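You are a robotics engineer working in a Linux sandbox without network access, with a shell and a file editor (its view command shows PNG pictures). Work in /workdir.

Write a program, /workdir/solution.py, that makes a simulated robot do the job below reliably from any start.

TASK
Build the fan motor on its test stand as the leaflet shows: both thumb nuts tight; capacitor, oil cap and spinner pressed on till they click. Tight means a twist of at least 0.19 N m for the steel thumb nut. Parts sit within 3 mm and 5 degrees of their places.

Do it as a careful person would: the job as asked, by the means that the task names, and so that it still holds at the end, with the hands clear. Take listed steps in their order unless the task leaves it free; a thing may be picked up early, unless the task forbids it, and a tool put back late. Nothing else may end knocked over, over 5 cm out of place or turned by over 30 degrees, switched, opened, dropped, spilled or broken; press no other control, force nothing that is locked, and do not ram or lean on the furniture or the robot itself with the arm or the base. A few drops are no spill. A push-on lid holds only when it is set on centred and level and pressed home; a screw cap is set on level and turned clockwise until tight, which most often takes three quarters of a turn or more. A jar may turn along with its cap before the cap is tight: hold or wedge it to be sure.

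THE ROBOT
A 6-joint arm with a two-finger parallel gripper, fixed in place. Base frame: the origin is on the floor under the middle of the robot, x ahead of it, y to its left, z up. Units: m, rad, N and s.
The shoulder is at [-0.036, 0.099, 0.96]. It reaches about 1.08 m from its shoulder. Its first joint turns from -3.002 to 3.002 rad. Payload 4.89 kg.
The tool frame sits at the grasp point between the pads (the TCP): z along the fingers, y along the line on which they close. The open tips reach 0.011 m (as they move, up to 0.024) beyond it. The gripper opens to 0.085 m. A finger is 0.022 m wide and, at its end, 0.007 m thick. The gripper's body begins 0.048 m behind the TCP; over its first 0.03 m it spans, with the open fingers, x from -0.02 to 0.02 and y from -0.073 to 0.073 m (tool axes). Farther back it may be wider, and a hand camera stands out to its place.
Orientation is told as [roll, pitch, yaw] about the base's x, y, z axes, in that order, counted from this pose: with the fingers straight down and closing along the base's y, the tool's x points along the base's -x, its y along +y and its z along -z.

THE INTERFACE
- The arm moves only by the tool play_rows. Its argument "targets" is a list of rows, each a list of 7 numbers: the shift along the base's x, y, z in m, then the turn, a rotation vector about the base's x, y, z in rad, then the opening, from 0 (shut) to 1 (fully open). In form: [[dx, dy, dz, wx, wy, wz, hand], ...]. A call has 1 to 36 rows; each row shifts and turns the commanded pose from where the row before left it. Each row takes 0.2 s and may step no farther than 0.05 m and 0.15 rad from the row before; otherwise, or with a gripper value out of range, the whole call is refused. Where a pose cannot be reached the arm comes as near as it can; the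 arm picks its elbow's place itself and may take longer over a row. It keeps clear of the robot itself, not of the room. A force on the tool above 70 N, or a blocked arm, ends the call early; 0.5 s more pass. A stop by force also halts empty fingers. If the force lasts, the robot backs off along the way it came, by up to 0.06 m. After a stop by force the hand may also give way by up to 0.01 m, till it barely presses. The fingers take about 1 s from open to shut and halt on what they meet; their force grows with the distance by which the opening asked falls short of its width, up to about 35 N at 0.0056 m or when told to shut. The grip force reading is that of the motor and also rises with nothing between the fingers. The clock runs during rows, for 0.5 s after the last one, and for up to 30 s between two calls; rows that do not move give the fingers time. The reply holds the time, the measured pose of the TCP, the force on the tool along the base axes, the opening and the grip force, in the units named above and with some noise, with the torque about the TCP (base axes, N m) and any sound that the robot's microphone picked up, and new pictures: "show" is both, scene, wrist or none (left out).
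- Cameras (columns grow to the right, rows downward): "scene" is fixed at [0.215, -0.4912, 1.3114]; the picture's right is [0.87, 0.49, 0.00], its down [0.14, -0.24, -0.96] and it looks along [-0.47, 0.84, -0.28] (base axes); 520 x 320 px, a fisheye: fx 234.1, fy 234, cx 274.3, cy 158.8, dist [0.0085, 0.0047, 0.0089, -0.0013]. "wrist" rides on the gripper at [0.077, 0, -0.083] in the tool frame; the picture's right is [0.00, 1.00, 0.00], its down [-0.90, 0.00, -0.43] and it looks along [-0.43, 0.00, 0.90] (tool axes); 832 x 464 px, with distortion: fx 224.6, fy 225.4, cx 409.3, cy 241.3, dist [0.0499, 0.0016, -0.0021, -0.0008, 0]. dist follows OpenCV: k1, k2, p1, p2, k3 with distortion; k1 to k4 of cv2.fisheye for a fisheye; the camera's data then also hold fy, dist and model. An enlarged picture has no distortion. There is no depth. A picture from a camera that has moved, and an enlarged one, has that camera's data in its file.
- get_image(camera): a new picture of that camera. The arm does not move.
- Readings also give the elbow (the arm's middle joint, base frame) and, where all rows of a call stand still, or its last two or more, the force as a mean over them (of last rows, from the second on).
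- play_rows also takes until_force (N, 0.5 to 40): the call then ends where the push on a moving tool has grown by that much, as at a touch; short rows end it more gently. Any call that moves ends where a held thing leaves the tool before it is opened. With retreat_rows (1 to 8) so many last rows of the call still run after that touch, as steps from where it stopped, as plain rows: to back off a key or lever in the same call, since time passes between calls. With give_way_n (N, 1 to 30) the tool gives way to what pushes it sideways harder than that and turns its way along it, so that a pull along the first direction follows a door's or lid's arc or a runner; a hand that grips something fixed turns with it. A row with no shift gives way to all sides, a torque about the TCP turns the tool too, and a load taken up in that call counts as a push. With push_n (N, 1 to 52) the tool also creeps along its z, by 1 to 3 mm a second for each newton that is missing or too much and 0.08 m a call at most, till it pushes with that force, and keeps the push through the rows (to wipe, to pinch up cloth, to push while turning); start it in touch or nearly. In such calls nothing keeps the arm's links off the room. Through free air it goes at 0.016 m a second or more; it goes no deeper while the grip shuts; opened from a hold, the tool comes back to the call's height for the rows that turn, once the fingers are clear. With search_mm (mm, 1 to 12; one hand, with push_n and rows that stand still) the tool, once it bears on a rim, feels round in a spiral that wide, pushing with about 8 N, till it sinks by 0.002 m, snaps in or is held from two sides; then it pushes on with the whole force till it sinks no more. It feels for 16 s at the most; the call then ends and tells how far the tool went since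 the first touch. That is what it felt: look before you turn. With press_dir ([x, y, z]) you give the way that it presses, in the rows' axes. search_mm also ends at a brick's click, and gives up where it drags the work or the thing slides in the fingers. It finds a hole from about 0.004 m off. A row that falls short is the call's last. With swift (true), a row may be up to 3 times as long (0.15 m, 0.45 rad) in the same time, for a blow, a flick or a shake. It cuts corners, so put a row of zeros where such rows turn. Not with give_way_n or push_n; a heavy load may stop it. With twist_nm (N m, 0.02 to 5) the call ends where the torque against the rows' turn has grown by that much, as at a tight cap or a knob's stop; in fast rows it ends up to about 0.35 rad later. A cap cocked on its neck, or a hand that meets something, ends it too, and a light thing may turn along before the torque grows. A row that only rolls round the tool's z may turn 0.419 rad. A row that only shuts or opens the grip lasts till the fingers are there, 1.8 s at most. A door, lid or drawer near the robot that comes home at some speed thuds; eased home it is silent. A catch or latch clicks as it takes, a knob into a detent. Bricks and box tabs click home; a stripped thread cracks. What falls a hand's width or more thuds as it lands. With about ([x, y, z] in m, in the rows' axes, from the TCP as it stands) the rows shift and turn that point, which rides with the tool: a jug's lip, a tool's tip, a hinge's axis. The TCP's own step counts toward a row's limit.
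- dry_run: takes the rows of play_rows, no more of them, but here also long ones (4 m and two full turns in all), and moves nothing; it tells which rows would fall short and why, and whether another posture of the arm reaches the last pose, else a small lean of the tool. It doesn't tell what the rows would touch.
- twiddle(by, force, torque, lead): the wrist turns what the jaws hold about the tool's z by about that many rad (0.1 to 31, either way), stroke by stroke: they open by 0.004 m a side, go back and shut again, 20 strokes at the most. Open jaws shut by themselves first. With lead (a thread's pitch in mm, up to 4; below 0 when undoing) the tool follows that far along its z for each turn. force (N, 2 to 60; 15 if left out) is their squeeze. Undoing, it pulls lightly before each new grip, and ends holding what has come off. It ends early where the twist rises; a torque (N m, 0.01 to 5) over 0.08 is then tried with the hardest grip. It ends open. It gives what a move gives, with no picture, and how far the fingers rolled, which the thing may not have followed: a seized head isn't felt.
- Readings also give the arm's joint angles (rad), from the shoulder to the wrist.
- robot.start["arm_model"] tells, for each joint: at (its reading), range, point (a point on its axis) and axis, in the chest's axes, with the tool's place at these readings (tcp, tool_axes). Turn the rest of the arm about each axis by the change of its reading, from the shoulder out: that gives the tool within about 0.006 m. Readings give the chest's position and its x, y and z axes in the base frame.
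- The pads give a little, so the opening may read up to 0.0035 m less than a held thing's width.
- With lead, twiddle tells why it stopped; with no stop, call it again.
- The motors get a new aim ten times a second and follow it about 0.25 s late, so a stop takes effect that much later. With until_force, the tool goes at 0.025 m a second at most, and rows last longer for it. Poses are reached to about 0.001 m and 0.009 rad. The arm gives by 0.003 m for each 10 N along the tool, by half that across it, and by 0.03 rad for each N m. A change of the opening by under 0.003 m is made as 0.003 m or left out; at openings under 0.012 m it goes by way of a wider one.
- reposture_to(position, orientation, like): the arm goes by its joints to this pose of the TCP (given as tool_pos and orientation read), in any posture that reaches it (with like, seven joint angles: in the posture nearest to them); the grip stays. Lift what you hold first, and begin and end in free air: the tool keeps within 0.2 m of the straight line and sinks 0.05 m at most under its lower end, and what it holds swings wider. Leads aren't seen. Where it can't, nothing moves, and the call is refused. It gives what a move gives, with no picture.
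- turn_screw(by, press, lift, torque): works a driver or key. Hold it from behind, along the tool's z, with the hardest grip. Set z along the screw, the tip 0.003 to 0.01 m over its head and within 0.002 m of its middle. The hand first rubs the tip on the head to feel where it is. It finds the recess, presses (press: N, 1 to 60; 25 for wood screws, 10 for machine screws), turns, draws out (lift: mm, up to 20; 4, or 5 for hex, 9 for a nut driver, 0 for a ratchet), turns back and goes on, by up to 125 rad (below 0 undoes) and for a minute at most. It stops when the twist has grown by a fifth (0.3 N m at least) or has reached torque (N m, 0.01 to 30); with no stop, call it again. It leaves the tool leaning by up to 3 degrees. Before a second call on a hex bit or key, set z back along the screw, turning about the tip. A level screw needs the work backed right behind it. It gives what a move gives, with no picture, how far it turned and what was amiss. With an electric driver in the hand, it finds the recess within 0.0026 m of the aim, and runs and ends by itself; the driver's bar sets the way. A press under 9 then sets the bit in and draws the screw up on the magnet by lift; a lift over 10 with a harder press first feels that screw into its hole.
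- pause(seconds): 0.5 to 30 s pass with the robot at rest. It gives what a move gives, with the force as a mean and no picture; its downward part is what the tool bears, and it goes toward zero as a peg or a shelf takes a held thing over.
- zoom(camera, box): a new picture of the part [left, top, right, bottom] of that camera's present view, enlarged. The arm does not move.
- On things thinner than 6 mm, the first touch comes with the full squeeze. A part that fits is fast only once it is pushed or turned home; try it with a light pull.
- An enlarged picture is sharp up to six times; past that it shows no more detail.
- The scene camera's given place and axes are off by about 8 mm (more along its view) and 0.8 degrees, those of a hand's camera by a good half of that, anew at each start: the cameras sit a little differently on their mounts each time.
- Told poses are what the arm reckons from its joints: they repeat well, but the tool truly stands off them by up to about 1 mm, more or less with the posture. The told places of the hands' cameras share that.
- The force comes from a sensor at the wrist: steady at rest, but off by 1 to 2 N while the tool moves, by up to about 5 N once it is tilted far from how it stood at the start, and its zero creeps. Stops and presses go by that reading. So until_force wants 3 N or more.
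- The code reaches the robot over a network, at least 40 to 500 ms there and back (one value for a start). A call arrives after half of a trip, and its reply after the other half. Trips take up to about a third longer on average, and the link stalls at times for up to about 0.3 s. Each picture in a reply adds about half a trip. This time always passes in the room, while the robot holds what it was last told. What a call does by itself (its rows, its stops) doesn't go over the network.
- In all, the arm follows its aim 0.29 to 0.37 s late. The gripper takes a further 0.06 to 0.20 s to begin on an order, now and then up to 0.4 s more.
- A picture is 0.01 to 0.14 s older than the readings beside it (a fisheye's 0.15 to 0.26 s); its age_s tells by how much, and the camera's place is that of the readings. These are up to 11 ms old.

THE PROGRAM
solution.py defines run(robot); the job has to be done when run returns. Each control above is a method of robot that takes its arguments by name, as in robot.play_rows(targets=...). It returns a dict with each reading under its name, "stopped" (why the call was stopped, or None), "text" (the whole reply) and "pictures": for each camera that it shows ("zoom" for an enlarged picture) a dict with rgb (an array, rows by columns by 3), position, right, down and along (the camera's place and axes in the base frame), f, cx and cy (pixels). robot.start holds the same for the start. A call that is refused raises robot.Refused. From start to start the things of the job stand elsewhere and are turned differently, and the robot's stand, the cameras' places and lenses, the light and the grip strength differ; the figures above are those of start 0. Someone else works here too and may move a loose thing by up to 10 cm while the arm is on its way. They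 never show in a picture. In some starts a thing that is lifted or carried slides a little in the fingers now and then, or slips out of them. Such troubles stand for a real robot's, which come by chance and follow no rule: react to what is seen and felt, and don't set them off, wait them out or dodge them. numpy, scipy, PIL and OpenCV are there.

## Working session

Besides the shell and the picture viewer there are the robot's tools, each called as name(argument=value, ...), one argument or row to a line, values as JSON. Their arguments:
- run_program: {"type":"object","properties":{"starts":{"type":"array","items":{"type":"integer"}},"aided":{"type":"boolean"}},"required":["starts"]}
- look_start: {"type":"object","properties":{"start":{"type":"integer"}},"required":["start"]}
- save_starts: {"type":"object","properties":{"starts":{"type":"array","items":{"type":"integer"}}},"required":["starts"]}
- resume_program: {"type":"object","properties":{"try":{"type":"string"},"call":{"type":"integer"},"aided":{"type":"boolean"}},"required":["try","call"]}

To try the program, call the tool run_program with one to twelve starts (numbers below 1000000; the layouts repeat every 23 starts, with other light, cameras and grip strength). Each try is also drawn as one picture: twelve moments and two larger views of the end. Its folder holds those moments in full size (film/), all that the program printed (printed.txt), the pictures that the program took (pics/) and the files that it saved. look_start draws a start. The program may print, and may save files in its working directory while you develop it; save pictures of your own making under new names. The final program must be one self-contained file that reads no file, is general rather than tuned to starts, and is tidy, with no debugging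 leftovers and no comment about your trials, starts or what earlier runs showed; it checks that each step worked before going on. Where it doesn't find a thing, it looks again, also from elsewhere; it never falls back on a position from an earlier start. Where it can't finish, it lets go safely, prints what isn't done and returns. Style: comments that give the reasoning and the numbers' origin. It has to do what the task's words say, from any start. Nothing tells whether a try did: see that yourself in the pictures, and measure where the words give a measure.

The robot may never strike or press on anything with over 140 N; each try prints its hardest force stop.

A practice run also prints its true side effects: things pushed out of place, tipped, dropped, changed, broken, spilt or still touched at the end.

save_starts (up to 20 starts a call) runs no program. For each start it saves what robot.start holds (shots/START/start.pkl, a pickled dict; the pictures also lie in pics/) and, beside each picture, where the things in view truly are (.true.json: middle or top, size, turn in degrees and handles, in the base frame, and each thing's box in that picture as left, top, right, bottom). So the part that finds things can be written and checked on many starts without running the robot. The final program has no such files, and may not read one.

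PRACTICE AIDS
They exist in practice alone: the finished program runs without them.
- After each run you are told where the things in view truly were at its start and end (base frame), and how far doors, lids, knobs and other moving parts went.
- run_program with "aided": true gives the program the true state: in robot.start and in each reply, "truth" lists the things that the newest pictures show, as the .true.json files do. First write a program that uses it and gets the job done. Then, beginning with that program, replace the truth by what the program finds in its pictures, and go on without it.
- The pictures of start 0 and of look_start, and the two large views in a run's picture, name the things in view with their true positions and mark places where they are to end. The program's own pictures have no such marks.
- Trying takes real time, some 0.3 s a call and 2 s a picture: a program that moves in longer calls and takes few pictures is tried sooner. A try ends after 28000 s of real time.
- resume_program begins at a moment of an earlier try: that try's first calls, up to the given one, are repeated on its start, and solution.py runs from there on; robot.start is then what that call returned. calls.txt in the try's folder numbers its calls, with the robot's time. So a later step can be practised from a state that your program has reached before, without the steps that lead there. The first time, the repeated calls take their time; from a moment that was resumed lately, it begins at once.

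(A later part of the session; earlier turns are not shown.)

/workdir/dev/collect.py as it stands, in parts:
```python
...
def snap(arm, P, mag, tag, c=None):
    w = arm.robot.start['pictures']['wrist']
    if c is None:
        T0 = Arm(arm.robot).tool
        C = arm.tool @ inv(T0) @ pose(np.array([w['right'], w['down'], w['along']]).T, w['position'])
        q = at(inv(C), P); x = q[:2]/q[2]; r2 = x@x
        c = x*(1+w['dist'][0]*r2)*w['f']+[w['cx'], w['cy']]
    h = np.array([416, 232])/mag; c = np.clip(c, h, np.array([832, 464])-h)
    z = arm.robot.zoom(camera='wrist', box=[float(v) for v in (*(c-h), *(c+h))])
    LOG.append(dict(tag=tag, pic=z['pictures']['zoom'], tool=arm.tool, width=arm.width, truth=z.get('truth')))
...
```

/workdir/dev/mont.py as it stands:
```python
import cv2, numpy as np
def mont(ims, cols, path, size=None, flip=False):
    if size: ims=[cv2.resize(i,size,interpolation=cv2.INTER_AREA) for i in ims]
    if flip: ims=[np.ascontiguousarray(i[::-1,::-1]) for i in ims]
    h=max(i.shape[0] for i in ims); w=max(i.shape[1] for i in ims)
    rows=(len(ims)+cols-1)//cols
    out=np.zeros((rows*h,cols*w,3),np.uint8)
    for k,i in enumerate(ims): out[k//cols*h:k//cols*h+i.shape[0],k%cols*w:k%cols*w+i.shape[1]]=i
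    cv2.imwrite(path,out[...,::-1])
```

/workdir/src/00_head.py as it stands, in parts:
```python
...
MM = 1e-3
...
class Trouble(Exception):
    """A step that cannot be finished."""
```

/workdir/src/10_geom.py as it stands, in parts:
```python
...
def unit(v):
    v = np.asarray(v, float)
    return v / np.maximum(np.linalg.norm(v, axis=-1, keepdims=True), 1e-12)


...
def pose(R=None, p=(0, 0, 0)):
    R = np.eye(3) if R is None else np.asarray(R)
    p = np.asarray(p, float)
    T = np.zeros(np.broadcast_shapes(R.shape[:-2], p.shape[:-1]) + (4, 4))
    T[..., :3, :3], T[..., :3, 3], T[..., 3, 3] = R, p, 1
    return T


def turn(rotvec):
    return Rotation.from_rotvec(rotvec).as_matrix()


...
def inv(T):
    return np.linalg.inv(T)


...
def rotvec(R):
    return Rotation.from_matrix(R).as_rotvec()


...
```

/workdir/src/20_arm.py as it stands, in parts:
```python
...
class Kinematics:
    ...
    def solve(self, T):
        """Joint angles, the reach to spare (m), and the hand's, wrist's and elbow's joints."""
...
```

run_program(
  starts=[12,13,14,15,16,17,18,19,20,21,22],
  aided=true,
)

```text
start 12: the program ran to its end; ended at 133 s after 96 calls; force stops 0; side effects: none; picture: runs/011_start12/film.png
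truly, at the start (base frame, m): motor test stand middle [0.526, 0.509, 0.812], turned 32.0 degrees; rubber mount middle [0.398, 0.746, 0.776], turned 162.0 degrees; rubber mount middle [0.544, 0.72, 0.77], turned 115.0 degrees; red rear bracket middle [0.403, 0.623, 0.787], turned 146.0 degrees; sleeve bearing middle [0.371, 0.544, 0.767], turned -157.0 degrees; felt ring middle [0.272, 0.753, 0.778], turned -45.0 degrees; sleeve bearing middle [0.335, 0.594, 0.776], turned -66.0 degrees; felt ring middle [0.315, 0.711, 0.778], turned -45.0 degrees; wound stator middle [0.465, 0.692, 0.785], turned 36.0 degrees; cage rotor middle [0.804, 0.599, 0.777], turned 141.0 degrees; yellow spacer middle [0.667, 0.506, 0.766], turned 48.0 degrees; silver front bracket middle [0.352, 0.848, 0.779], turned -63.0 degrees; teal fan blade middle [0.832, 0.425, 0.783], turned 125.0 degrees; steel thumb nut middle [0.639, 0.389, 0.778], turned -35.0 degrees; steel thumb nut middle [0.798, 0.25, 0.77], turned -32.0 degrees; black oil cap middle [0.717, 0.297, 0.777], turned -23.0 degrees
truly, at the end (base frame, m): motor test stand middle [0.526, 0.509, 0.812], turned 32.0 degrees; rubber mount middle [0.398, 0.746, 0.776], turned 162.0 degrees; rubber mount middle [0.544, 0.72, 0.77], turned 115.0 degrees; red rear bracket middle [0.403, 0.623, 0.787], turned 146.0 degrees; sleeve bearing middle [0.371, 0.544, 0.767], turned -157.0 degrees; felt ring middle [0.272, 0.753, 0.778], turned -45.0 degrees; felt ring middle [0.315, 0.711, 0.778], turned -45.0 degrees; wound stator middle [0.465, 0.692, 0.785], turned 36.0 degrees; cage rotor middle [0.804, 0.599, 0.777], turned 141.0 degrees; yellow spacer middle [0.667, 0.506, 0.766], turned 48.0 degrees; silver front bracket middle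 [0.352, 0.848, 0.779], turned -63.0 degrees; teal fan blade middle [0.832, 0.425, 0.783], turned 125.0 degrees; steel thumb nut middle [0.639, 0.389, 0.778], turned -35.0 degrees; steel thumb nut middle [0.798, 0.25, 0.77], turned -32.0 degrees; black oil cap middle [0.717, 0.297, 0.777], turned -23.0 degrees; cream spinner middle [0.714, 0.183, 0.774], turned 33.0 degrees
15

start 13: the program ran to its end; ended at 129 s after 96 calls; force stops 0; side effects: none; picture: runs/011_start13/film.png
truly, at the start (base frame, m): motor test stand middle [0.593, 0.51, 0.812], turned -146.0 degrees; rubber mount middle [0.332, 0.507, 0.776], turned -158.0 degrees; rubber mount middle [0.354, 0.477, 0.776], turned 119.0 degrees; red rear bracket middle [0.419, 0.54, 0.782], turned 11.0 degrees; sleeve bearing middle [0.392, 0.81, 0.768], turned -44.0 degrees; felt ring middle [0.272, 0.682, 0.778], turned -45.0 degrees; sleeve bearing middle [0.523, 0.617, 0.767], turned -15.0 degrees; felt ring middle [0.315, 0.64, 0.778], turned -45.0 degrees; wound stator middle [0.449, 0.647, 0.785], turned -45.0 degrees; cage rotor middle [0.748, 0.428, 0.829], turned -146.0 degrees; yellow spacer middle [0.636, 0.412, 0.765], turned -15.0 degrees; silver front bracket middle [0.346, 0.721, 0.782], turned -45.0 degrees; teal fan blade middle [0.841, 0.253, 0.783], turned 142.0 degrees; steel thumb nut middle [0.589, 0.308, 0.778], turned -122.0 degrees; steel thumb nut middle [0.703, 0.222, 0.778], turned -116.0 degrees; black oil cap middle [0.662, 0.151, 0.777], turned 179.0 degrees
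truly, at the end (base frame, m): motor test stand middle [0.593, 0.51, 0.812], turned -146.0 degrees; rubber mount middle [0.332, 0.507, 0.776], turned -158.0 degrees; rubber mount middle [0.354, 0.477, 0.776], turned 119.0 degrees; red rear bracket middle [0.419, 0.54, 0.782], turned 11.0 degrees; felt ring middle [0.272, 0.682, 0.778], turned -45.0 degrees; sleeve bearing middle [0.523, 0.617, 0.767], turned -15.0 degrees; felt ring middle [0.315, 0.64, 0.778], turned -45.0 degrees; wound stator middle [0.449, 0.647, 0.785], turned -45.0 degrees; cage rotor middle [0.748, 0.428, 0.829], turned -146.0 degrees; yellow spacer middle [0.636, 0.412, 0.765], turned -15.0 degrees; silver front bracket middle [0.346, 0.721, 0.782], turned -45.0 degrees; teal fan blade middle [0.841, 0.253, 0.783], turned 142.0 degrees; steel thumb nut middle [0.589, 0.308, 0.778], turned -122.0 degrees; steel thumb nut middle [0.703, 0.222, 0.778], turned -116.0 degrees; black oil cap middle [0.662, 0.151, 0.777], turned 179.0 degrees; cream spinner middle [0.686, 0.308, 0.779], turned -7.0 degrees
15

start 14: the program ran to its end; ended at 116 s after 96 calls; force stops 0; side effects: none; picture: runs/011_start14/film.png
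truly, at the start (base frame, m): motor test stand middle [0.605, 0.546, 0.812], turned -133.0 degrees; rubber mount middle [0.262, 0.672, 0.776], turned -45.0 degrees; rubber mount middle [0.307, 0.641, 0.776], turned -57.0 degrees; red rear bracket middle [0.434, 0.632, 0.787], turned 104.0 degrees; sleeve bearing middle [0.327, 0.582, 0.776], turned -116.0 degrees; felt ring middle [0.308, 0.718, 0.778], turned -45.0 degrees; sleeve bearing middle [0.419, 0.55, 0.776], turned -25.0 degrees; felt ring middle [0.35, 0.675, 0.778], turned -45.0 degrees; wound stator middle [0.506, 0.711, 0.785], turned 114.0 degrees; cage rotor middle [0.721, 0.555, 0.777], turned -156.0 degrees; silver front bracket middle [0.382, 0.757, 0.782], turned -45.0 degrees; teal fan blade middle [0.883, 0.351, 0.783], turned 48.0 degrees; steel thumb nut middle [0.558, 0.367, 0.769], turned -148.0 degrees; steel thumb nut middle [0.668, 0.256, 0.778], turned 119.0 degrees; black oil cap middle [0.811, 0.194, 0.775], turned -92.0 degrees; cream spinner middle [0.781, 0.312, 0.779], turned -142.0 degrees
truly, at the end (base frame, m): motor test stand middle [0.605, 0.546, 0.812], turned -133.0 degrees; rubber mount middle [0.262, 0.672, 0.776], turned -45.0 degrees; rubber mount middle [0.307, 0.641, 0.776], turned -57.0 degrees; red rear bracket middle [0.434, 0.632, 0.787], turned 104.0 degrees; sleeve bearing middle [0.327, 0.582, 0.776], turned -116.0 degrees; felt ring middle [0.308, 0.718, 0.778], turned -45.0 degrees; sleeve bearing middle [0.419, 0.55, 0.776], turned -25.0 degrees; felt ring middle [0.35, 0.675, 0.778], turned -45.0 degrees; wound stator middle [0.506, 0.711, 0.785], turned 114.0 degrees; cage rotor middle [0.721, 0.555, 0.777], turned -156.0 degrees; yellow spacer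 middle [0.712, 0.543, 0.765], turned 48.0 degrees; silver front bracket middle [0.382, 0.757, 0.782], turned -45.0 degrees; teal fan blade middle [0.883, 0.351, 0.783], turned 48.0 degrees; steel thumb nut middle [0.558, 0.367, 0.769], turned -148.0 degrees; steel thumb nut middle [0.668, 0.256, 0.778], turned 119.0 degrees; black oil cap middle [0.811, 0.194, 0.775], turned -92.0 degrees
15

start 15: the program ran to its end; ended at 127 s after 96 calls; force stops 0; side effects: none; picture: runs/011_start15/film.png
truly, at the start (base frame, m): motor test stand middle [0.542, 0.621, 0.812], turned -139.0 degrees; rubber mount middle [0.481, 0.709, 0.767], turned 149.0 degrees; rubber mount middle [0.402, 0.757, 0.776], turned -96.0 degrees; red rear bracket middle [0.258, 0.717, 0.783], turned 175.0 degrees; sleeve bearing middle [0.229, 0.79, 0.776], turned -116.0 degrees; felt ring middle [0.272, 0.824, 0.778], turned -45.0 degrees; sleeve bearing middle [0.385, 0.801, 0.776], turned 87.0 degrees; felt ring middle [0.314, 0.781, 0.778], turned -45.0 degrees; wound stator middle [0.454, 0.853, 0.785], turned -37.0 degrees; cage rotor middle [0.648, 0.555, 0.82], turned -18.0 degrees; yellow spacer middle [0.707, 0.635, 0.765], turned 178.0 degrees; silver front bracket middle [0.324, 0.884, 0.779], turned 146.0 degrees; teal fan blade middle [0.817, 0.484, 0.783], turned 46.0 degrees; steel thumb nut middle [0.632, 0.477, 0.778], turned -77.0 degrees; steel thumb nut middle [0.752, 0.322, 0.778], turned -156.0 degrees; black oil cap middle [0.737, 0.401, 0.777], turned -113.0 degrees
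truly, at the end (base frame, m): motor test stand middle [0.542, 0.621, 0.812], turned -139.0 degrees; rubber mount middle [0.481, 0.709, 0.767], turned 149.0 degrees; red rear bracket middle [0.258, 0.717, 0.783], turned 175.0 degrees; wound stator middle [0.454, 0.853, 0.785], turned -37.0 degrees; cage rotor middle [0.648, 0.555, 0.82], turned -18.0 degrees; yellow spacer middle [0.707, 0.635, 0.765], turned 178.0 degrees; silver front bracket middle [0.324, 0.884, 0.779], turned 146.0 degrees; teal fan blade middle [0.817, 0.484, 0.783], turned 46.0 degrees; steel thumb nut middle [0.632, 0.477, 0.778], turned -77.0 degrees; steel thumb nut middle [0.752, 0.322, 0.778], turned -156.0 degrees; black oil cap middle [0.737, 0.401, 0.777], turned -113.0 degrees; cream spinner middle [0.699, 0.311, 0.779], turned -42.0 degrees; blue run capacitor middle [0.413, 0.69, 0.782], turned -152.0 degrees; rotor board middle [0.721, 0.432, 0.775], turned -45.0 degrees; taped splice middle [1.005, 0.571, 0.765], turned -45.0 degrees; red motor lead middle [0.955, 0.678, 0.832]
15

start 16: the program ran to its end; ended at 135 s after 100 calls; force stops 0; side effects: none; picture: runs/011_start16/film.png
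truly, at the start (base frame, m): motor test stand middle [0.532, 0.729, 0.812], turned 47.0 degrees; rubber mount middle [0.238, 0.793, 0.776], turned -96.0 degrees; red rear bracket middle [0.343, 0.753, 0.788], turned -45.0 degrees; sleeve bearing middle [0.201, 0.778, 0.776], turned 26.0 degrees; felt ring middle [0.237, 0.859, 0.778], turned -45.0 degrees; sleeve bearing middle [0.259, 0.891, 0.776], turned 125.0 degrees; felt ring middle [0.279, 0.817, 0.778], turned -45.0 degrees; wound stator middle [0.394, 0.824, 0.785], turned 29.0 degrees; cage rotor middle [0.753, 0.712, 0.777], turned 136.0 degrees; yellow spacer middle [0.622, 0.572, 0.774], turned 122.0 degrees; silver front bracket middle [0.311, 0.898, 0.782], turned -45.0 degrees; teal fan blade middle [0.775, 0.53, 0.783], turned -135.0 degrees; steel thumb nut middle [0.489, 0.508, 0.769], turned 78.0 degrees; steel thumb nut middle [0.726, 0.377, 0.778], turned -65.0 degrees; black oil cap middle [0.616, 0.405, 0.777], turned 145.0 degrees; cream spinner middle [0.696, 0.436, 0.779], turned 29.0 degrees
truly, at the end (base frame, m): motor test stand middle [0.532, 0.729, 0.812], turned 47.0 degrees; rubber mount middle [0.469, 0.866, 0.768], turned 134.0 degrees; red rear bracket middle [0.343, 0.753, 0.788], turned -45.0 degrees; felt ring middle [0.237, 0.859, 0.778], turned -45.0 degrees; felt ring middle [0.279, 0.817, 0.778], turned -45.0 degrees; wound stator middle [0.394, 0.824, 0.785], turned 29.0 degrees; cage rotor middle [0.753, 0.712, 0.777], turned 136.0 degrees; yellow spacer middle [0.622, 0.572, 0.774], turned 122.0 degrees; silver front bracket middle [0.311, 0.898, 0.782], turned -45.0 degrees; teal fan blade middle [0.775, 0.53, 0.783], turned -135.0 degrees; steel thumb nut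 middle [0.489, 0.508, 0.769], turned 78.0 degrees; steel thumb nut middle [0.726, 0.377, 0.778], turned -65.0 degrees; black oil cap middle [0.616, 0.405, 0.777], turned 145.0 degrees; cream spinner middle [0.696, 0.436, 0.779], turned 29.0 degrees; blue run capacitor middle [0.417, 0.961, 0.773], turned 42.0 degrees; rotor board middle [0.698, 0.478, 0.775], turned -41.0 degrees
16

start 17: the program ran to its end; ended at 132 s after 104 calls; force stops 0; side effects: none; picture: runs/011_start17/film.png
truly, at the start (base frame, m): motor test stand middle [0.54, 0.557, 0.812], turned 180.0 degrees; rubber mount middle [0.191, 0.672, 0.776], turned -45.0 degrees; rubber mount middle [0.198, 0.616, 0.768], turned 136.0 degrees; red rear bracket middle [0.322, 0.613, 0.788], turned -47.0 degrees; sleeve bearing middle [0.384, 0.75, 0.776], turned -120.0 degrees; felt ring middle [0.237, 0.718, 0.778], turned -45.0 degrees; sleeve bearing middle [0.417, 0.492, 0.767], turned -120.0 degrees; felt ring middle [0.279, 0.675, 0.778], turned -45.0 degrees; wound stator middle [0.415, 0.661, 0.785], turned 26.0 degrees; cage rotor middle [0.669, 0.481, 0.833], turned 141.0 degrees; yellow spacer middle [0.625, 0.439, 0.774], turned 26.0 degrees; silver front bracket middle [0.311, 0.757, 0.782], turned -45.0 degrees; teal fan blade middle [0.791, 0.396, 0.783], turned -73.0 degrees; black oil cap middle [0.673, 0.245, 0.777], turned -105.0 degrees; blue run capacitor middle [0.35, 0.789, 0.782], turned -50.0 degrees; stator board middle [0.325, 0.679, 0.769], turned -45.0 degrees
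truly, at the end (base frame, m): motor test stand middle [0.54, 0.557, 0.812], turned 180.0 degrees; red rear bracket middle [0.322, 0.613, 0.788], turned -47.0 degrees; sleeve bearing middle [0.417, 0.492, 0.767], turned -120.0 degrees; wound stator middle [0.415, 0.661, 0.785], turned 26.0 degrees; cage rotor middle [0.669, 0.481, 0.833], turned 141.0 degrees; yellow spacer middle [0.625, 0.439, 0.774], turned 26.0 degrees; silver front bracket middle [0.311, 0.757, 0.782], turned -45.0 degrees; teal fan blade middle [0.791, 0.396, 0.783], turned -73.0 degrees; steel thumb nut middle [0.495, 0.32, 0.77], turned 37.0 degrees; steel thumb nut middle [0.743, 0.194, 0.77], turned 37.0 degrees; black oil cap middle [0.673, 0.245, 0.777], turned -105.0 degrees; cream spinner middle [0.652, 0.151, 0.774], turned -47.0 degrees; blue run capacitor middle [0.35, 0.789, 0.782], turned -50.0 degrees; rotor board middle [0.686, 0.325, 0.775], turned -45.0 degrees
truly, parts that move: test block lid turns from 0 (shut) to 100 (open) degrees: -0 at the start, -0 to -0 on the way, -0 at the end; fan head turns from 0 (shut) to 35 (open) degrees: 0.1 at the start, 0.1 to 0.1 on the way, 0.1 at the end
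17

start 18: the program ran to its end; ended at 138 s after 96 calls; force stops 0; side effects: none; picture: runs/011_start18/film.png
truly, at the start (base frame, m): motor test stand middle [0.527, 0.653, 0.812], turned -74.0 degrees; red rear bracket middle [0.307, 0.718, 0.788], turned -45.0 degrees; sleeve bearing middle [0.335, 0.637, 0.767], turned -165.0 degrees; felt ring middle [0.201, 0.824, 0.778], turned -45.0 degrees; sleeve bearing middle [0.297, 0.61, 0.767], turned 164.0 degrees; felt ring middle [0.244, 0.781, 0.778], turned -45.0 degrees; wound stator middle [0.42, 0.841, 0.784], turned 125.0 degrees; cage rotor middle [0.64, 0.548, 0.832], turned -45.0 degrees; yellow spacer middle [0.614, 0.491, 0.774], turned 62.0 degrees; silver front bracket middle [0.275, 0.863, 0.782], turned -45.0 degrees; teal fan blade middle [0.749, 0.363, 0.783], turned -146.0 degrees; steel thumb nut middle [0.541, 0.44, 0.778], turned -114.0 degrees; steel thumb nut middle [0.809, 0.476, 0.77], turned 111.0 degrees; black oil cap middle [0.579, 0.302, 0.775], turned -159.0 degrees; cream spinner middle [0.688, 0.524, 0.779], turned 84.0 degrees; blue run capacitor middle [0.323, 0.89, 0.782], turned -31.0 degrees
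truly, at the end (base frame, m): motor test stand middle [0.527, 0.653, 0.812], turned -74.0 degrees; red rear bracket middle [0.307, 0.718, 0.788], turned -45.0 degrees; felt ring middle [0.201, 0.824, 0.778], turned -45.0 degrees; felt ring middle [0.244, 0.781, 0.778], turned -45.0 degrees; wound stator middle [0.42, 0.841, 0.784], turned 125.0 degrees; cage rotor middle [0.64, 0.548, 0.832], turned -45.0 degrees; yellow spacer middle [0.614, 0.491, 0.774], turned 62.0 degrees; silver front bracket middle [0.275, 0.863, 0.782], turned -45.0 degrees; teal fan blade middle [0.749, 0.363, 0.783], turned -146.0 degrees; steel thumb nut middle [0.541, 0.44, 0.778], turned -114.0 degrees; steel thumb nut middle [0.809, 0.476, 0.77], turned 111.0 degrees; black oil cap middle [0.579, 0.302, 0.775], turned -159.0 degrees; cream spinner middle [0.688, 0.524, 0.779], turned 84.0 degrees; blue run capacitor middle [0.323, 0.89, 0.782], turned -31.0 degrees; rotor board middle [0.65, 0.432, 0.775], turned -45.0 degrees; taped splice middle [0.934, 0.571, 0.765], turned -45.0 degrees
15

start 19: the program ran to its end; ended at 117 s after 96 calls; force stops 0; side effects: none; picture: runs/011_start19/film.png
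truly, at the start (base frame, m): motor test stand middle [0.584, 0.667, 0.812], turned 53.0 degrees; rubber mount middle [0.228, 0.76, 0.776], turned -60.0 degrees; rubber mount middle [0.269, 0.735, 0.776], turned -45.0 degrees; red rear bracket middle [0.462, 0.734, 0.781], turned -18.0 degrees; sleeve bearing middle [0.552, 0.786, 0.767], turned 1.0 degrees; felt ring middle [0.272, 0.824, 0.778], turned -45.0 degrees; sleeve bearing middle [0.395, 0.63, 0.767], turned -170.0 degrees; felt ring middle [0.315, 0.781, 0.778], turned -45.0 degrees; wound stator middle [0.385, 0.824, 0.785], turned 149.0 degrees; cage rotor middle [0.655, 0.517, 0.829], turned -159.0 degrees; silver front bracket middle [0.396, 0.947, 0.773], turned 126.0 degrees; teal fan blade middle [0.859, 0.44, 0.783], turned -14.0 degrees; steel thumb nut middle [0.543, 0.483, 0.769], turned 121.0 degrees; steel thumb nut middle [0.655, 0.395, 0.778], turned 124.0 degrees; black oil cap middle [0.673, 0.328, 0.777], turned -46.0 degrees; cream spinner middle [0.831, 0.276, 0.771], turned 73.0 degrees
truly, at the end (base frame, m): motor test stand middle [0.584, 0.667, 0.812], turned 53.0 degrees; red rear bracket middle [0.462, 0.734, 0.781], turned -18.0 degrees; sleeve bearing middle [0.552, 0.786, 0.767], turned 1.0 degrees; sleeve bearing middle [0.395, 0.63, 0.767], turned -170.0 degrees; wound stator middle [0.385, 0.824, 0.785], turned 149.0 degrees; cage rotor middle [0.655, 0.517, 0.829], turned -159.0 degrees; yellow spacer middle [0.665, 0.583, 0.765], turned 125.0 degrees; teal fan blade middle [0.859, 0.44, 0.783], turned -14.0 degrees; steel thumb nut middle [0.543, 0.483, 0.769], turned 121.0 degrees; steel thumb nut middle [0.655, 0.395, 0.778], turned 124.0 degrees; black oil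 cap middle [0.673, 0.328, 0.777], turned -46.0 degrees; cream spinner middle [0.831, 0.276, 0.771], turned 73.0 degrees; blue run capacitor middle [0.493, 0.858, 0.773], turned 107.0 degrees; rotor board middle [0.722, 0.423, 0.775], turned -46.0 degrees; red motor lead middle [0.955, 0.677, 0.832]
15

start 20: the program ran to its end; ended at 128 s after 96 calls; force stops 0; side effects: none; picture: runs/011_start20/film.png
truly, at the start (base frame, m): motor test stand middle [0.482, 0.626, 0.812], turned -138.0 degrees; rubber mount middle [0.118, 0.74, 0.776], turned -45.0 degrees; rubber mount middle [0.286, 0.695, 0.776], turned -47.0 degrees; red rear bracket middle [0.327, 0.641, 0.779], turned 55.0 degrees; sleeve bearing middle [0.214, 0.69, 0.776], turned -128.0 degrees; felt ring middle [0.164, 0.786, 0.778], turned -45.0 degrees; sleeve bearing middle [0.392, 0.803, 0.767], turned 117.0 degrees; felt ring middle [0.207, 0.744, 0.778], turned -45.0 degrees; wound stator middle [0.341, 0.751, 0.785], turned -45.0 degrees; cage rotor middle [0.484, 0.563, 0.778], turned -132.0 degrees; yellow spacer middle [0.575, 0.447, 0.774], turned 83.0 degrees; silver front bracket middle [0.238, 0.825, 0.782], turned -45.0 degrees; teal fan blade middle [0.748, 0.349, 0.783], turned -17.0 degrees; steel thumb nut middle [0.441, 0.453, 0.769], turned -162.0 degrees; steel thumb nut middle [0.542, 0.332, 0.778], turned 155.0 degrees; cream spinner middle [0.566, 0.381, 0.779], turned 100.0 degrees
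truly, at the end (base frame, m): motor test stand middle [0.482, 0.626, 0.812], turned -138.0 degrees; rubber mount middle [0.118, 0.74, 0.776], turned -45.0 degrees; rubber mount middle [0.286, 0.695, 0.776], turned -47.0 degrees; red rear bracket middle [0.327, 0.641, 0.779], turned 55.0 degrees; sleeve bearing middle [0.214, 0.69, 0.776], turned -128.0 degrees; felt ring middle [0.164, 0.786, 0.778], turned -45.0 degrees; sleeve bearing middle [0.392, 0.803, 0.767], turned 117.0 degrees; felt ring middle [0.207, 0.744, 0.778], turned -45.0 degrees; wound stator middle [0.341, 0.751, 0.785], turned -45.0 degrees; cage rotor middle [0.484, 0.563, 0.778], turned -132.0 degrees; yellow spacer middle [0.575, 0.447, 0.774], turned 83.0 degrees; silver front bracket middle [0.238, 0.825, 0.782], turned -45.0 degrees; teal fan blade middle [0.748, 0.349, 0.783], turned -17.0 degrees; steel thumb nut middle [0.441, 0.453, 0.769], turned -162.0 degrees; black oil cap middle [0.563, 0.286, 0.777], turned -43.0 degrees; cream spinner middle [0.566, 0.381, 0.779], turned 100.0 degrees
15

start 21: the program ran to its end; ended at 113 s after 96 calls; force stops 0; side effects: none; picture: runs/011_start21/film.png
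truly, at the start (base frame, m): motor test stand middle [0.551, 0.609, 0.812], turned -115.0 degrees; rubber mount middle [0.221, 0.787, 0.776], turned -48.0 degrees; rubber mount middle [0.313, 0.738, 0.776], turned -120.0 degrees; red rear bracket middle [0.401, 0.683, 0.784], turned 129.0 degrees; sleeve bearing middle [0.377, 0.777, 0.776], turned 27.0 degrees; felt ring middle [0.269, 0.83, 0.778], turned -48.0 degrees; sleeve bearing middle [0.349, 0.816, 0.776], turned -92.0 degrees; felt ring middle [0.31, 0.786, 0.778], turned -48.0 degrees; wound stator middle [0.479, 0.763, 0.785], turned 67.0 degrees; cage rotor middle [0.612, 0.619, 0.778], turned 45.0 degrees; yellow spacer middle [0.744, 0.588, 0.774], turned -176.0 degrees; silver front bracket middle [0.369, 0.865, 0.782], turned -48.0 degrees; teal fan blade middle [0.867, 0.404, 0.783], turned -20.0 degrees; steel thumb nut middle [0.609, 0.484, 0.778], turned -105.0 degrees; steel thumb nut middle [0.721, 0.498, 0.778], turned 42.0 degrees; black oil cap middle [0.669, 0.281, 0.775], turned -147.0 degrees
truly, at the end (base frame, m): motor test stand middle [0.551, 0.609, 0.812], turned -115.0 degrees; rubber mount middle [0.221, 0.787, 0.776], turned -48.0 degrees; rubber mount middle [0.313, 0.738, 0.776], turned -120.0 degrees; red rear bracket middle [0.401, 0.683, 0.784], turned 129.0 degrees; felt ring middle [0.269, 0.83, 0.778], turned -48.0 degrees; felt ring middle [0.31, 0.786, 0.778], turned -48.0 degrees; wound stator middle [0.479, 0.763, 0.785], turned 67.0 degrees; cage rotor middle [0.612, 0.619, 0.778], turned 45.0 degrees; silver front bracket middle [0.369, 0.865, 0.782], turned -48.0 degrees; teal fan blade middle [0.867, 0.404, 0.783], turned -20.0 degrees; steel thumb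 nut middle [0.609, 0.484, 0.778], turned -105.0 degrees; steel thumb nut middle [0.721, 0.498, 0.778], turned 42.0 degrees; black oil cap middle [0.669, 0.281, 0.775], turned -147.0 degrees; cream spinner middle [0.717, 0.257, 0.779], turned 40.0 degrees; blue run capacitor middle [0.485, 0.872, 0.773], turned 4.0 degrees; rotor board middle [0.722, 0.431, 0.775], turned -45.0 degrees
15

start 22: the program ran to its end; ended at 121 s after 96 calls; force stops 0; side effects: none; picture: runs/011_start22/film.png
truly, at the start (base frame, m): motor test stand middle [0.499, 0.602, 0.812], turned 33.0 degrees; rubber mount middle [0.2, 0.631, 0.776], turned 6.0 degrees; rubber mount middle [0.179, 0.68, 0.776], turned 136.0 degrees; red rear bracket middle [0.339, 0.665, 0.786], turned 158.0 degrees; sleeve bearing middle [0.23, 0.779, 0.776], turned 60.0 degrees; felt ring middle [0.202, 0.753, 0.778], turned -45.0 degrees; sleeve bearing middle [0.239, 0.656, 0.776], turned 82.0 degrees; felt ring middle [0.244, 0.711, 0.778], turned -45.0 degrees; wound stator middle [0.411, 0.715, 0.785], turned 121.0 degrees; cage rotor middle [0.687, 0.51, 0.829], turned -35.0 degrees; yellow spacer middle [0.554, 0.489, 0.765], turned 132.0 degrees; silver front bracket middle [0.276, 0.792, 0.782], turned -45.0 degrees; teal fan blade middle [0.813, 0.403, 0.782], turned -7.0 degrees; steel thumb nut middle [0.506, 0.302, 0.77], turned -39.0 degrees; steel thumb nut middle [0.661, 0.276, 0.778], turned -75.0 degrees; black oil cap middle [0.582, 0.334, 0.777], turned 166.0 degrees
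truly, at the end (base frame, m): motor test stand middle [0.499, 0.602, 0.812], turned 33.0 degrees; rubber mount middle [0.2, 0.631, 0.776], turned 6.0 degrees; rubber mount middle [0.179, 0.68, 0.776], turned 136.0 degrees; red rear bracket middle [0.339, 0.665, 0.786], turned 158.0 degrees; sleeve bearing middle [0.23, 0.779, 0.776], turned 60.0 degrees; felt ring middle [0.202, 0.753, 0.778], turned -45.0 degrees; felt ring middle [0.244, 0.711, 0.778], turned -45.0 degrees; wound stator middle [0.411, 0.715, 0.785], turned 121.0 degrees; cage rotor middle [0.687, 0.51, 0.829], turned -35.0 degrees; yellow spacer middle [0.554, 0.489, 0.765], turned 132.0 degrees; silver front bracket middle [0.276, 0.792, 0.782], turned -45.0 degrees; teal fan blade middle [0.813, 0.403, 0.782], turned -7.0 degrees; steel thumb nut middle [0.506, 0.302, 0.77], turned -39.0 degrees; steel thumb nut middle [0.661, 0.276, 0.778], turned -75.0 degrees; black oil cap middle [0.582, 0.334, 0.777], turned 166.0 degrees; cream spinner middle [0.54, 0.263, 0.774], turned -24.0 degrees
15
```

```bash
cd /workdir && cat > src/30_camera.py <<'E'
# ---------------------------------------------------------------- the camera

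class View:
    """One enlarged picture: a pinhole camera without distortion."""

    def __init__(self, picture, tool, mount_error):
        self.rgb = picture["rgb"]
        self.f = picture["f"]
        self.centre = np.array([picture["cx"], picture["cy"]])
        self.size = np.array(self.rgb.shape[1::-1])
        axes = np.array([picture["right"], picture["down"], picture["along"]]).T
        self.told = pose(turn(rotvec(axes)), picture["position"])
        self.pose = self.told @ mount_error
        self.tool = tool
        self._tone = None

    @property
    def eye(self):
        return self.pose[:3, 3]

    @property
    def tone(self):
        """The smoothed picture on a near-logarithmic scale: edges count alike in shade and light."""
        if self._tone is None:
            smooth = cv2.GaussianBlur(self.rgb.astype(np.float32), (0, 0), 0.9)
            self._tone = np.log(smooth + 40)
        return self._tone

    def project(self, points):
        q = (points - self.eye) @ self.pose[:3, :3]
        return q[..., :2] / np.maximum(q[..., 2:], 1e-3) * self.f + self.centre

    def shows(self, pixels, margin=2):
        return ((pixels > margin) & (pixels < self.size - 1 - margin)).all(-1)

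    def ray(self, pixels):
        flat = (np.asarray(pixels, float) - self.centre) / self.f
        return unit(np.concatenate([flat, np.ones_like(flat[..., :1])], -1) @ self.pose[:3, :3].T)

    def on_level(self, pixels, z):
        ray = self.ray(pixels)
        return self.eye + ray * ((z - self.eye[2]) / ray[..., 2])[..., None]

    def scale(self, point):
        """Pixels per metre at a point."""
        return self.f / ((point - self.eye) @ self.pose[:3, 2])

    def from_above(self, image, grid, z, border=0):
        """An image of this view laid out on a grid at height z."""
        lens = np.array([[self.f, 0, self.centre[0]], [0, self.f, self.centre[1]], [0, 0, 1]])
        plane = np.diag([grid.cell, grid.cell, 0.0])
        plane[:, 2] = np.r_[grid.origin, z] - self.eye
        return cv2.warpPerspective(image, lens @ self.pose[:3, :3].T @ plane, grid.shape[::-1],
                                   flags=cv2.INTER_LINEAR | cv2.WARP_INVERSE_MAP,
                                   borderValue=(border,) * 4)

    def footprint(self, z):
        return self.on_level(np.array([[0, 0], [1, 0], [1, 1], [0, 1]]) * self.size, z)[:, :2]


class Grid:
    """Square cells over a level rectangle; rows run along y."""

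    def __init__(self, low, high, cell):
        self.origin, self.cell = np.array(low[:2], float), cell
        self.shape = tuple(int(n) for n in np.ceil((np.array(high[:2]) - self.origin) / cell)[::-1])

    def cells(self, points):
        return (np.asarray(points)[..., :2] - self.origin) / self.cell

    def points(self, cells, z):
        flat = self.origin + np.asarray(cells) * self.cell
        return np.concatenate([flat, np.full_like(flat[..., :1], z)], -1)

    def read(self, image, points):
        cells = np.clip(np.rint(self.cells(points)).astype(int), 0, np.array(self.shape[::-1]) - 1)
        return image[cells[..., 1], cells[..., 0]]


def sample(image, pixels):
    """Bilinear samples at an (m, n, 2) array of pixels."""
    return cv2.remap(image, pixels.astype(np.float32), None, cv2.INTER_LINEAR,
                     borderMode=cv2.BORDER_REPLICATE)


def peak_offset(before, peak, after):
    return 0.5 * (before - after) / np.minimum(before - 2 * peak + after, -1e-9)


def match_bench(views, z, radius):
    """Pairs of pixels that show the same mark on the bench top, found in views laid flat."""
    half, cell = 13, 0.6 * MM
    reach = int(radius / cell)
    flats = []
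    for view in views:
        middle = view.on_level(view.size / 2, z)
        grid = Grid(np.round(middle / cell) * cell - 450 * cell, middle + 450 * cell, cell)
        grey = view.from_above(view.tone.mean(2), grid, z)
        valid = cv2.erode(np.uint8(grey > 3.6), np.ones((2 * half + 15,) * 2), borderValue=0)
        grey = cv2.GaussianBlur(grey, (0, 0), 0.8) - cv2.GaussianBlur(grey, (0, 0), 4)
        # Clipping keeps the bold edges of the parts from outweighing the wood's faint marks.
        grey = np.clip(grey, -0.04, 0.04)
        corners = cv2.goodFeaturesToTrack(grey, 260, 0.001, 16, mask=valid, blockSize=9)
        flats.append((grid, np.pad(grey, half + reach), valid,
                      np.zeros((0, 2), int) if corners is None else corners[:, 0].astype(int)))
    pairs = []
    for i, (grid, grey, _, corners) in enumerate(flats):
        for j, (other_grid, other, valid, _) in enumerate(flats[:i]):
            points = grid.points(corners, z)
            shared = other_grid.read(valid, points) > 0
            found = []
            for (x, y), point in list(zip(corners[shared] + reach, points[shared]))[:70]:
                u, v = np.rint(other_grid.cells(point)).astype(int)
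                size = 2 * half + 1
                fit = cv2.matchTemplate(other[v:v + size + 2 * reach, u:u + size + 2 * reach],
                                        grey[y:y + size, x:x + size], cv2.TM_CCOEFF_NORMED)
                _, best, _, (a, b) = cv2.minMaxLoc(fit)
                if best > 0.72 and 0 < min(a, b) and max(a, b) < 2 * reach:
                    fine = [peak_offset(*fit[b, a - 1:a + 2]), peak_offset(*fit[b - 1:b + 2, a])]
                    found.append((point, other_grid.points(np.add([u + a, v + b], fine) - reach, z)))
            if len(found) >= 4:
                here, there = np.array(found).transpose(1, 0, 2)
                pairs.append((i, j, views[i].project(here), views[j].project(there)))
    return pairs


def calibrate(views, z):
    """Finds how the camera really sits on the hand, and the bench's height.

    Marks on the bench top must fall together from all views. Each view may also be off
    a little by itself, since the arm's own reckoning varies with its posture.
    """
    x = np.zeros(7 + 6 * len(views))
    x[6] = z
    slack = np.r_[[8 * MM] * 3, [0.015] * 3, 0.05, ([0.15 * MM] * 3 + [0.0004] * 3) * len(views)]

    def small_move(v):
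        return pose(turn(v[3:6]), v[:3])

    def landing(k, pixels):
        view = views[k]
        points, ray = view.on_level(pixels, x[6]), view.ray(pixels)
        slope = ray[:, :2] / ray[:, 2:]
        axes = view.pose[:3, :3].T
        moves = np.concatenate([np.broadcast_to(axes, (len(ray), 3, 3)),
                                np.cross(axes, (points - view.eye)[:, None])], 1)
        J = np.zeros((len(ray), 2, len(x)))
        J[..., :6] = np.swapaxes(moves[..., :2] - moves[..., 2:] * slope[:, None], 1, 2)
        J[..., 6], J[..., 7 + 6 * k:13 + 6 * k] = slope, J[..., :6]
        return points[:, :2], J

    for radius, tolerances in ((24, (8, 5, 3, 2, 1.5, 1)), (3, (0.7, 0.4, 0.25, 0.2))):
        pairs = match_bench(views, x[6], radius * MM)
        if len(pairs) < 10:
            raise Trouble("the bench top shows too few marks to calibrate the camera")
        for tolerance in tolerances:
            H, g = np.diag(slack ** -2.0), -(x - z * (np.arange(len(x)) == 6)) / slack ** 2
            for i, j, here, there in pairs:
                (a, Ja), (b, Jb) = landing(i, here), landing(j, there)
                miss = np.linalg.norm(a - b, axis=1) / (tolerance * MM)
                w = np.repeat(1 / (1 + miss ** 2) ** 2, 2) / (1.5 * tolerance * MM) ** 2
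                J = (Ja - Jb).reshape(-1, len(x))
                H += (J.T * w) @ J
                g += (J.T * w) @ (b - a).ravel()
            x += np.linalg.solve(H, g)
            for k, view in enumerate(views):
                view.pose = view.told @ small_move(x) @ small_move(x[7 + 6 * k:])
    return small_move(x), x[6]


E
cat > dev/lib.py <<'E'
import glob, pickle, time, sys, os
sys.path.insert(0,'/workdir/dev')
from mont import mont
for _f in sorted(glob.glob('/workdir/src/*.py')): exec(compile(open(_f).read(), _f, 'exec'))
np.set_printoptions(precision=4, suppress=True, linewidth=170)
def load(n):
    d=pickle.load(open(glob.glob(f'/workdir/runs/01[01]_start{n}/log.pkl')[0],'rb'))
    for l in d['log']:
        l['pic']['rgb']=cv2.imdecode(np.frombuffer(l['pic']['rgb'],np.uint8),1)
    cal=f'/workdir/dev/cal/{n}.pkl'
    c=pickle.load(open(cal,'rb')) if os.path.exists(cal) else None
    for l in d['log'][1:]: l['view']=View(l['pic'],l['tool'],c[0] if c else np.eye(4))
    d['survey']=[l['view'] for l in d['log'] if l['tag'] in('survey','cal')]
    if c:
        for v,p in zip(d['survey'],c[2]): v.pose=p
        d['z']=c[1]; d['mount']=c[0]
    th={}
    for l in [d['start']]+d['log']:
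        for t in l['truth'] or []: th[t['name'],tuple(t['centre'])]=t
    d['things']=list(th.values())
    return d
E
mkdir -p dev/cal; cat > dev/t_cal.py <<'E'
from lib import *
for n in map(int,sys.argv[1:]):
    if os.path.exists(f'dev/cal/{n}.pkl'): os.remove(f'dev/cal/{n}.pkl')
    d=load(n); t=time.time()
    M,z=calibrate(d['survey'],0.76)
    pickle.dump((M,z,[v.pose for v in d['survey']]),open(f'dev/cal/{n}.pkl','wb'))
    per=np.array([(inv(v.told@M)@v.pose)[:3,3] for v in d['survey']])
    l=[l for l in d['log'] if l['tag']=='fingers'][0]
    print(n,np.round(M[:3,3]*1e3,2),np.round(rotvec(M[:3,:3])*1e3,1),round(z,5),'per',np.round(per.std()*1e3,2),'cam in tool',np.round((inv(l['tool'])@l['view'].told@M)[:3,3]*1e3,1),round(time.time()-t,1),'s',flush=True)
E
export OMP_NUM_THREADS=1 OPENBLAS_NUM_THREADS=1; python3 dev/t_cal.py $(seq 0 2 22) & python3 dev/t_cal.py $(seq 1 2 22); wait
```

```text
1 [-2.93  2.38 -4.36] [4.3 3.7 3.8] 0.76066 per 0.06 cam in tool [ 76.5  -1.5 -88.4] 14.6 s
0 [-3.62  2.15 -1.37] [ 4.1 -9.6  4.4] 0.76068 per 0.08 cam in tool [ 75.1  -4.  -85.7] 15.0 s
3 [ 1.71 -3.44  3.03] [ 0.3  6.  -2.8] 0.76058 per 0.05 cam in tool [ 77.4   1.3 -79.6] 14.1 s
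2 [-2.93  4.85 -0.63] [-3.2 -8.3 -9.8] 0.76091 per 0.05 cam in tool [ 74.   -2.6 -86.3] 14.3 s
5 [-3.92  4.83  4.51] [7.6 2.3 0.8] 0.76081 per 0.07 cam in tool [ 72.   -3.3 -81.6] 14.2 s
4 [-3.86  4.52 -6.33] [-3.7 -2.6  2.8] 0.75995 per 0.04 cam in tool [ 75.4  -4.7 -90.8] 14.0 s
6 [2.58 2.03 5.96] [-4.   0.8 -7.4] 0.76082 per 0.04 cam in tool [ 73.7   2.  -79.2] 13.6 s
7 [ -2.1    2.18 -11.33] [ 2.  -3.2  6.3] 0.76055 per 0.1 cam in tool [ 79.4  -0.9 -93.9] 14.2 s
8 [ 4.42 -3.    2.66] [ 1.  -0.9  0.1] 0.76075 per 0.07 cam in tool [ 79.3   3.8 -79.7] 14.6 s
9 [ 0.38 -0.51 -7.79] [ 2.4  0.8 -3.8] 0.76043 per 0.07 cam in tool [ 79.3   0.9 -90.7] 15.1 s
10 [-2.48 -2.91  5.23] [-3.1 -6.1  3.2] 0.75976 per 0.08 cam in tool [ 76.3  -2.8 -77.9] 14.3 s
11 [-0.14 -5.42  1.79] [ 5.3  3.2 -9.1] 0.75981 per 0.08 cam in tool [ 81.3   1.1 -79.7] 14.4 s
13 [-2.22 -5.63  2.75] [-4.6 -3.6  5.2] 0.76041 per 0.05 cam in tool [ 81.5  -1.3 -78.4] 13.8 s
12 [ 1.21 -2.42 -0.35] [ 6.3 -3.9  1.3] 0.76003 per 0.07 cam in tool [ 78.9   2.2 -82.5] 14.5 s
14 [-1.96  1.88 -6.85] [8.3 0.6 1.2] 0.76056 per 0.06 cam in tool [ 77.3  -2.3 -90.2] 14.2 s
15 [ 2.93 -2.14 -4.7 ] [-2.  -0.4  1.4] 0.76082 per 0.06 cam in tool [ 81.4   3.7 -86.9] 14.2 s
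17 [-1.38 -7.92  7.8 ] [ 2.5 -7.5  3. ] 0.76084 per 0.06 cam in tool [ 79.6  -1.6 -72.9] 14.2 s
16 [-4.27 -5.28  8.96] [ 2.4  5.5 -9.8] 0.76108 per 0.07 cam in tool [ 78.9  -4.6 -73.3] 14.3 s
19 [ 1.12  1.51 10.47] [ 9.7 -8.1  0.8] 0.76094 per 0.05 cam in tool [ 70.1   1.  -74.3] 13.8 s
18 [-2.87 -7.37 -0.28] [ 3.7 -2.2 -1.5] 0.76036 per 0.06 cam in tool [ 84.6  -2.8 -81.1] 14.2 s
21 [-2.09  1.47  1.53] [-3.9 -1.4 -4.6] 0.76071 per 0.05 cam in tool [ 75.8  -1.3 -82.6] 13.8 s
20 [-1.66  0.28  0.59] [-12.3  -1.5   3.4] 0.7599 per 0.08 cam in tool [ 76.7  -0.6 -83.3] 14.1 s
22 [-4.46 -1.92  3.89] [-13.5   6.3  10.9] 0.76078 per 0.06 cam in tool [ 78.   -4.4 -79.3] 13.7 s
```

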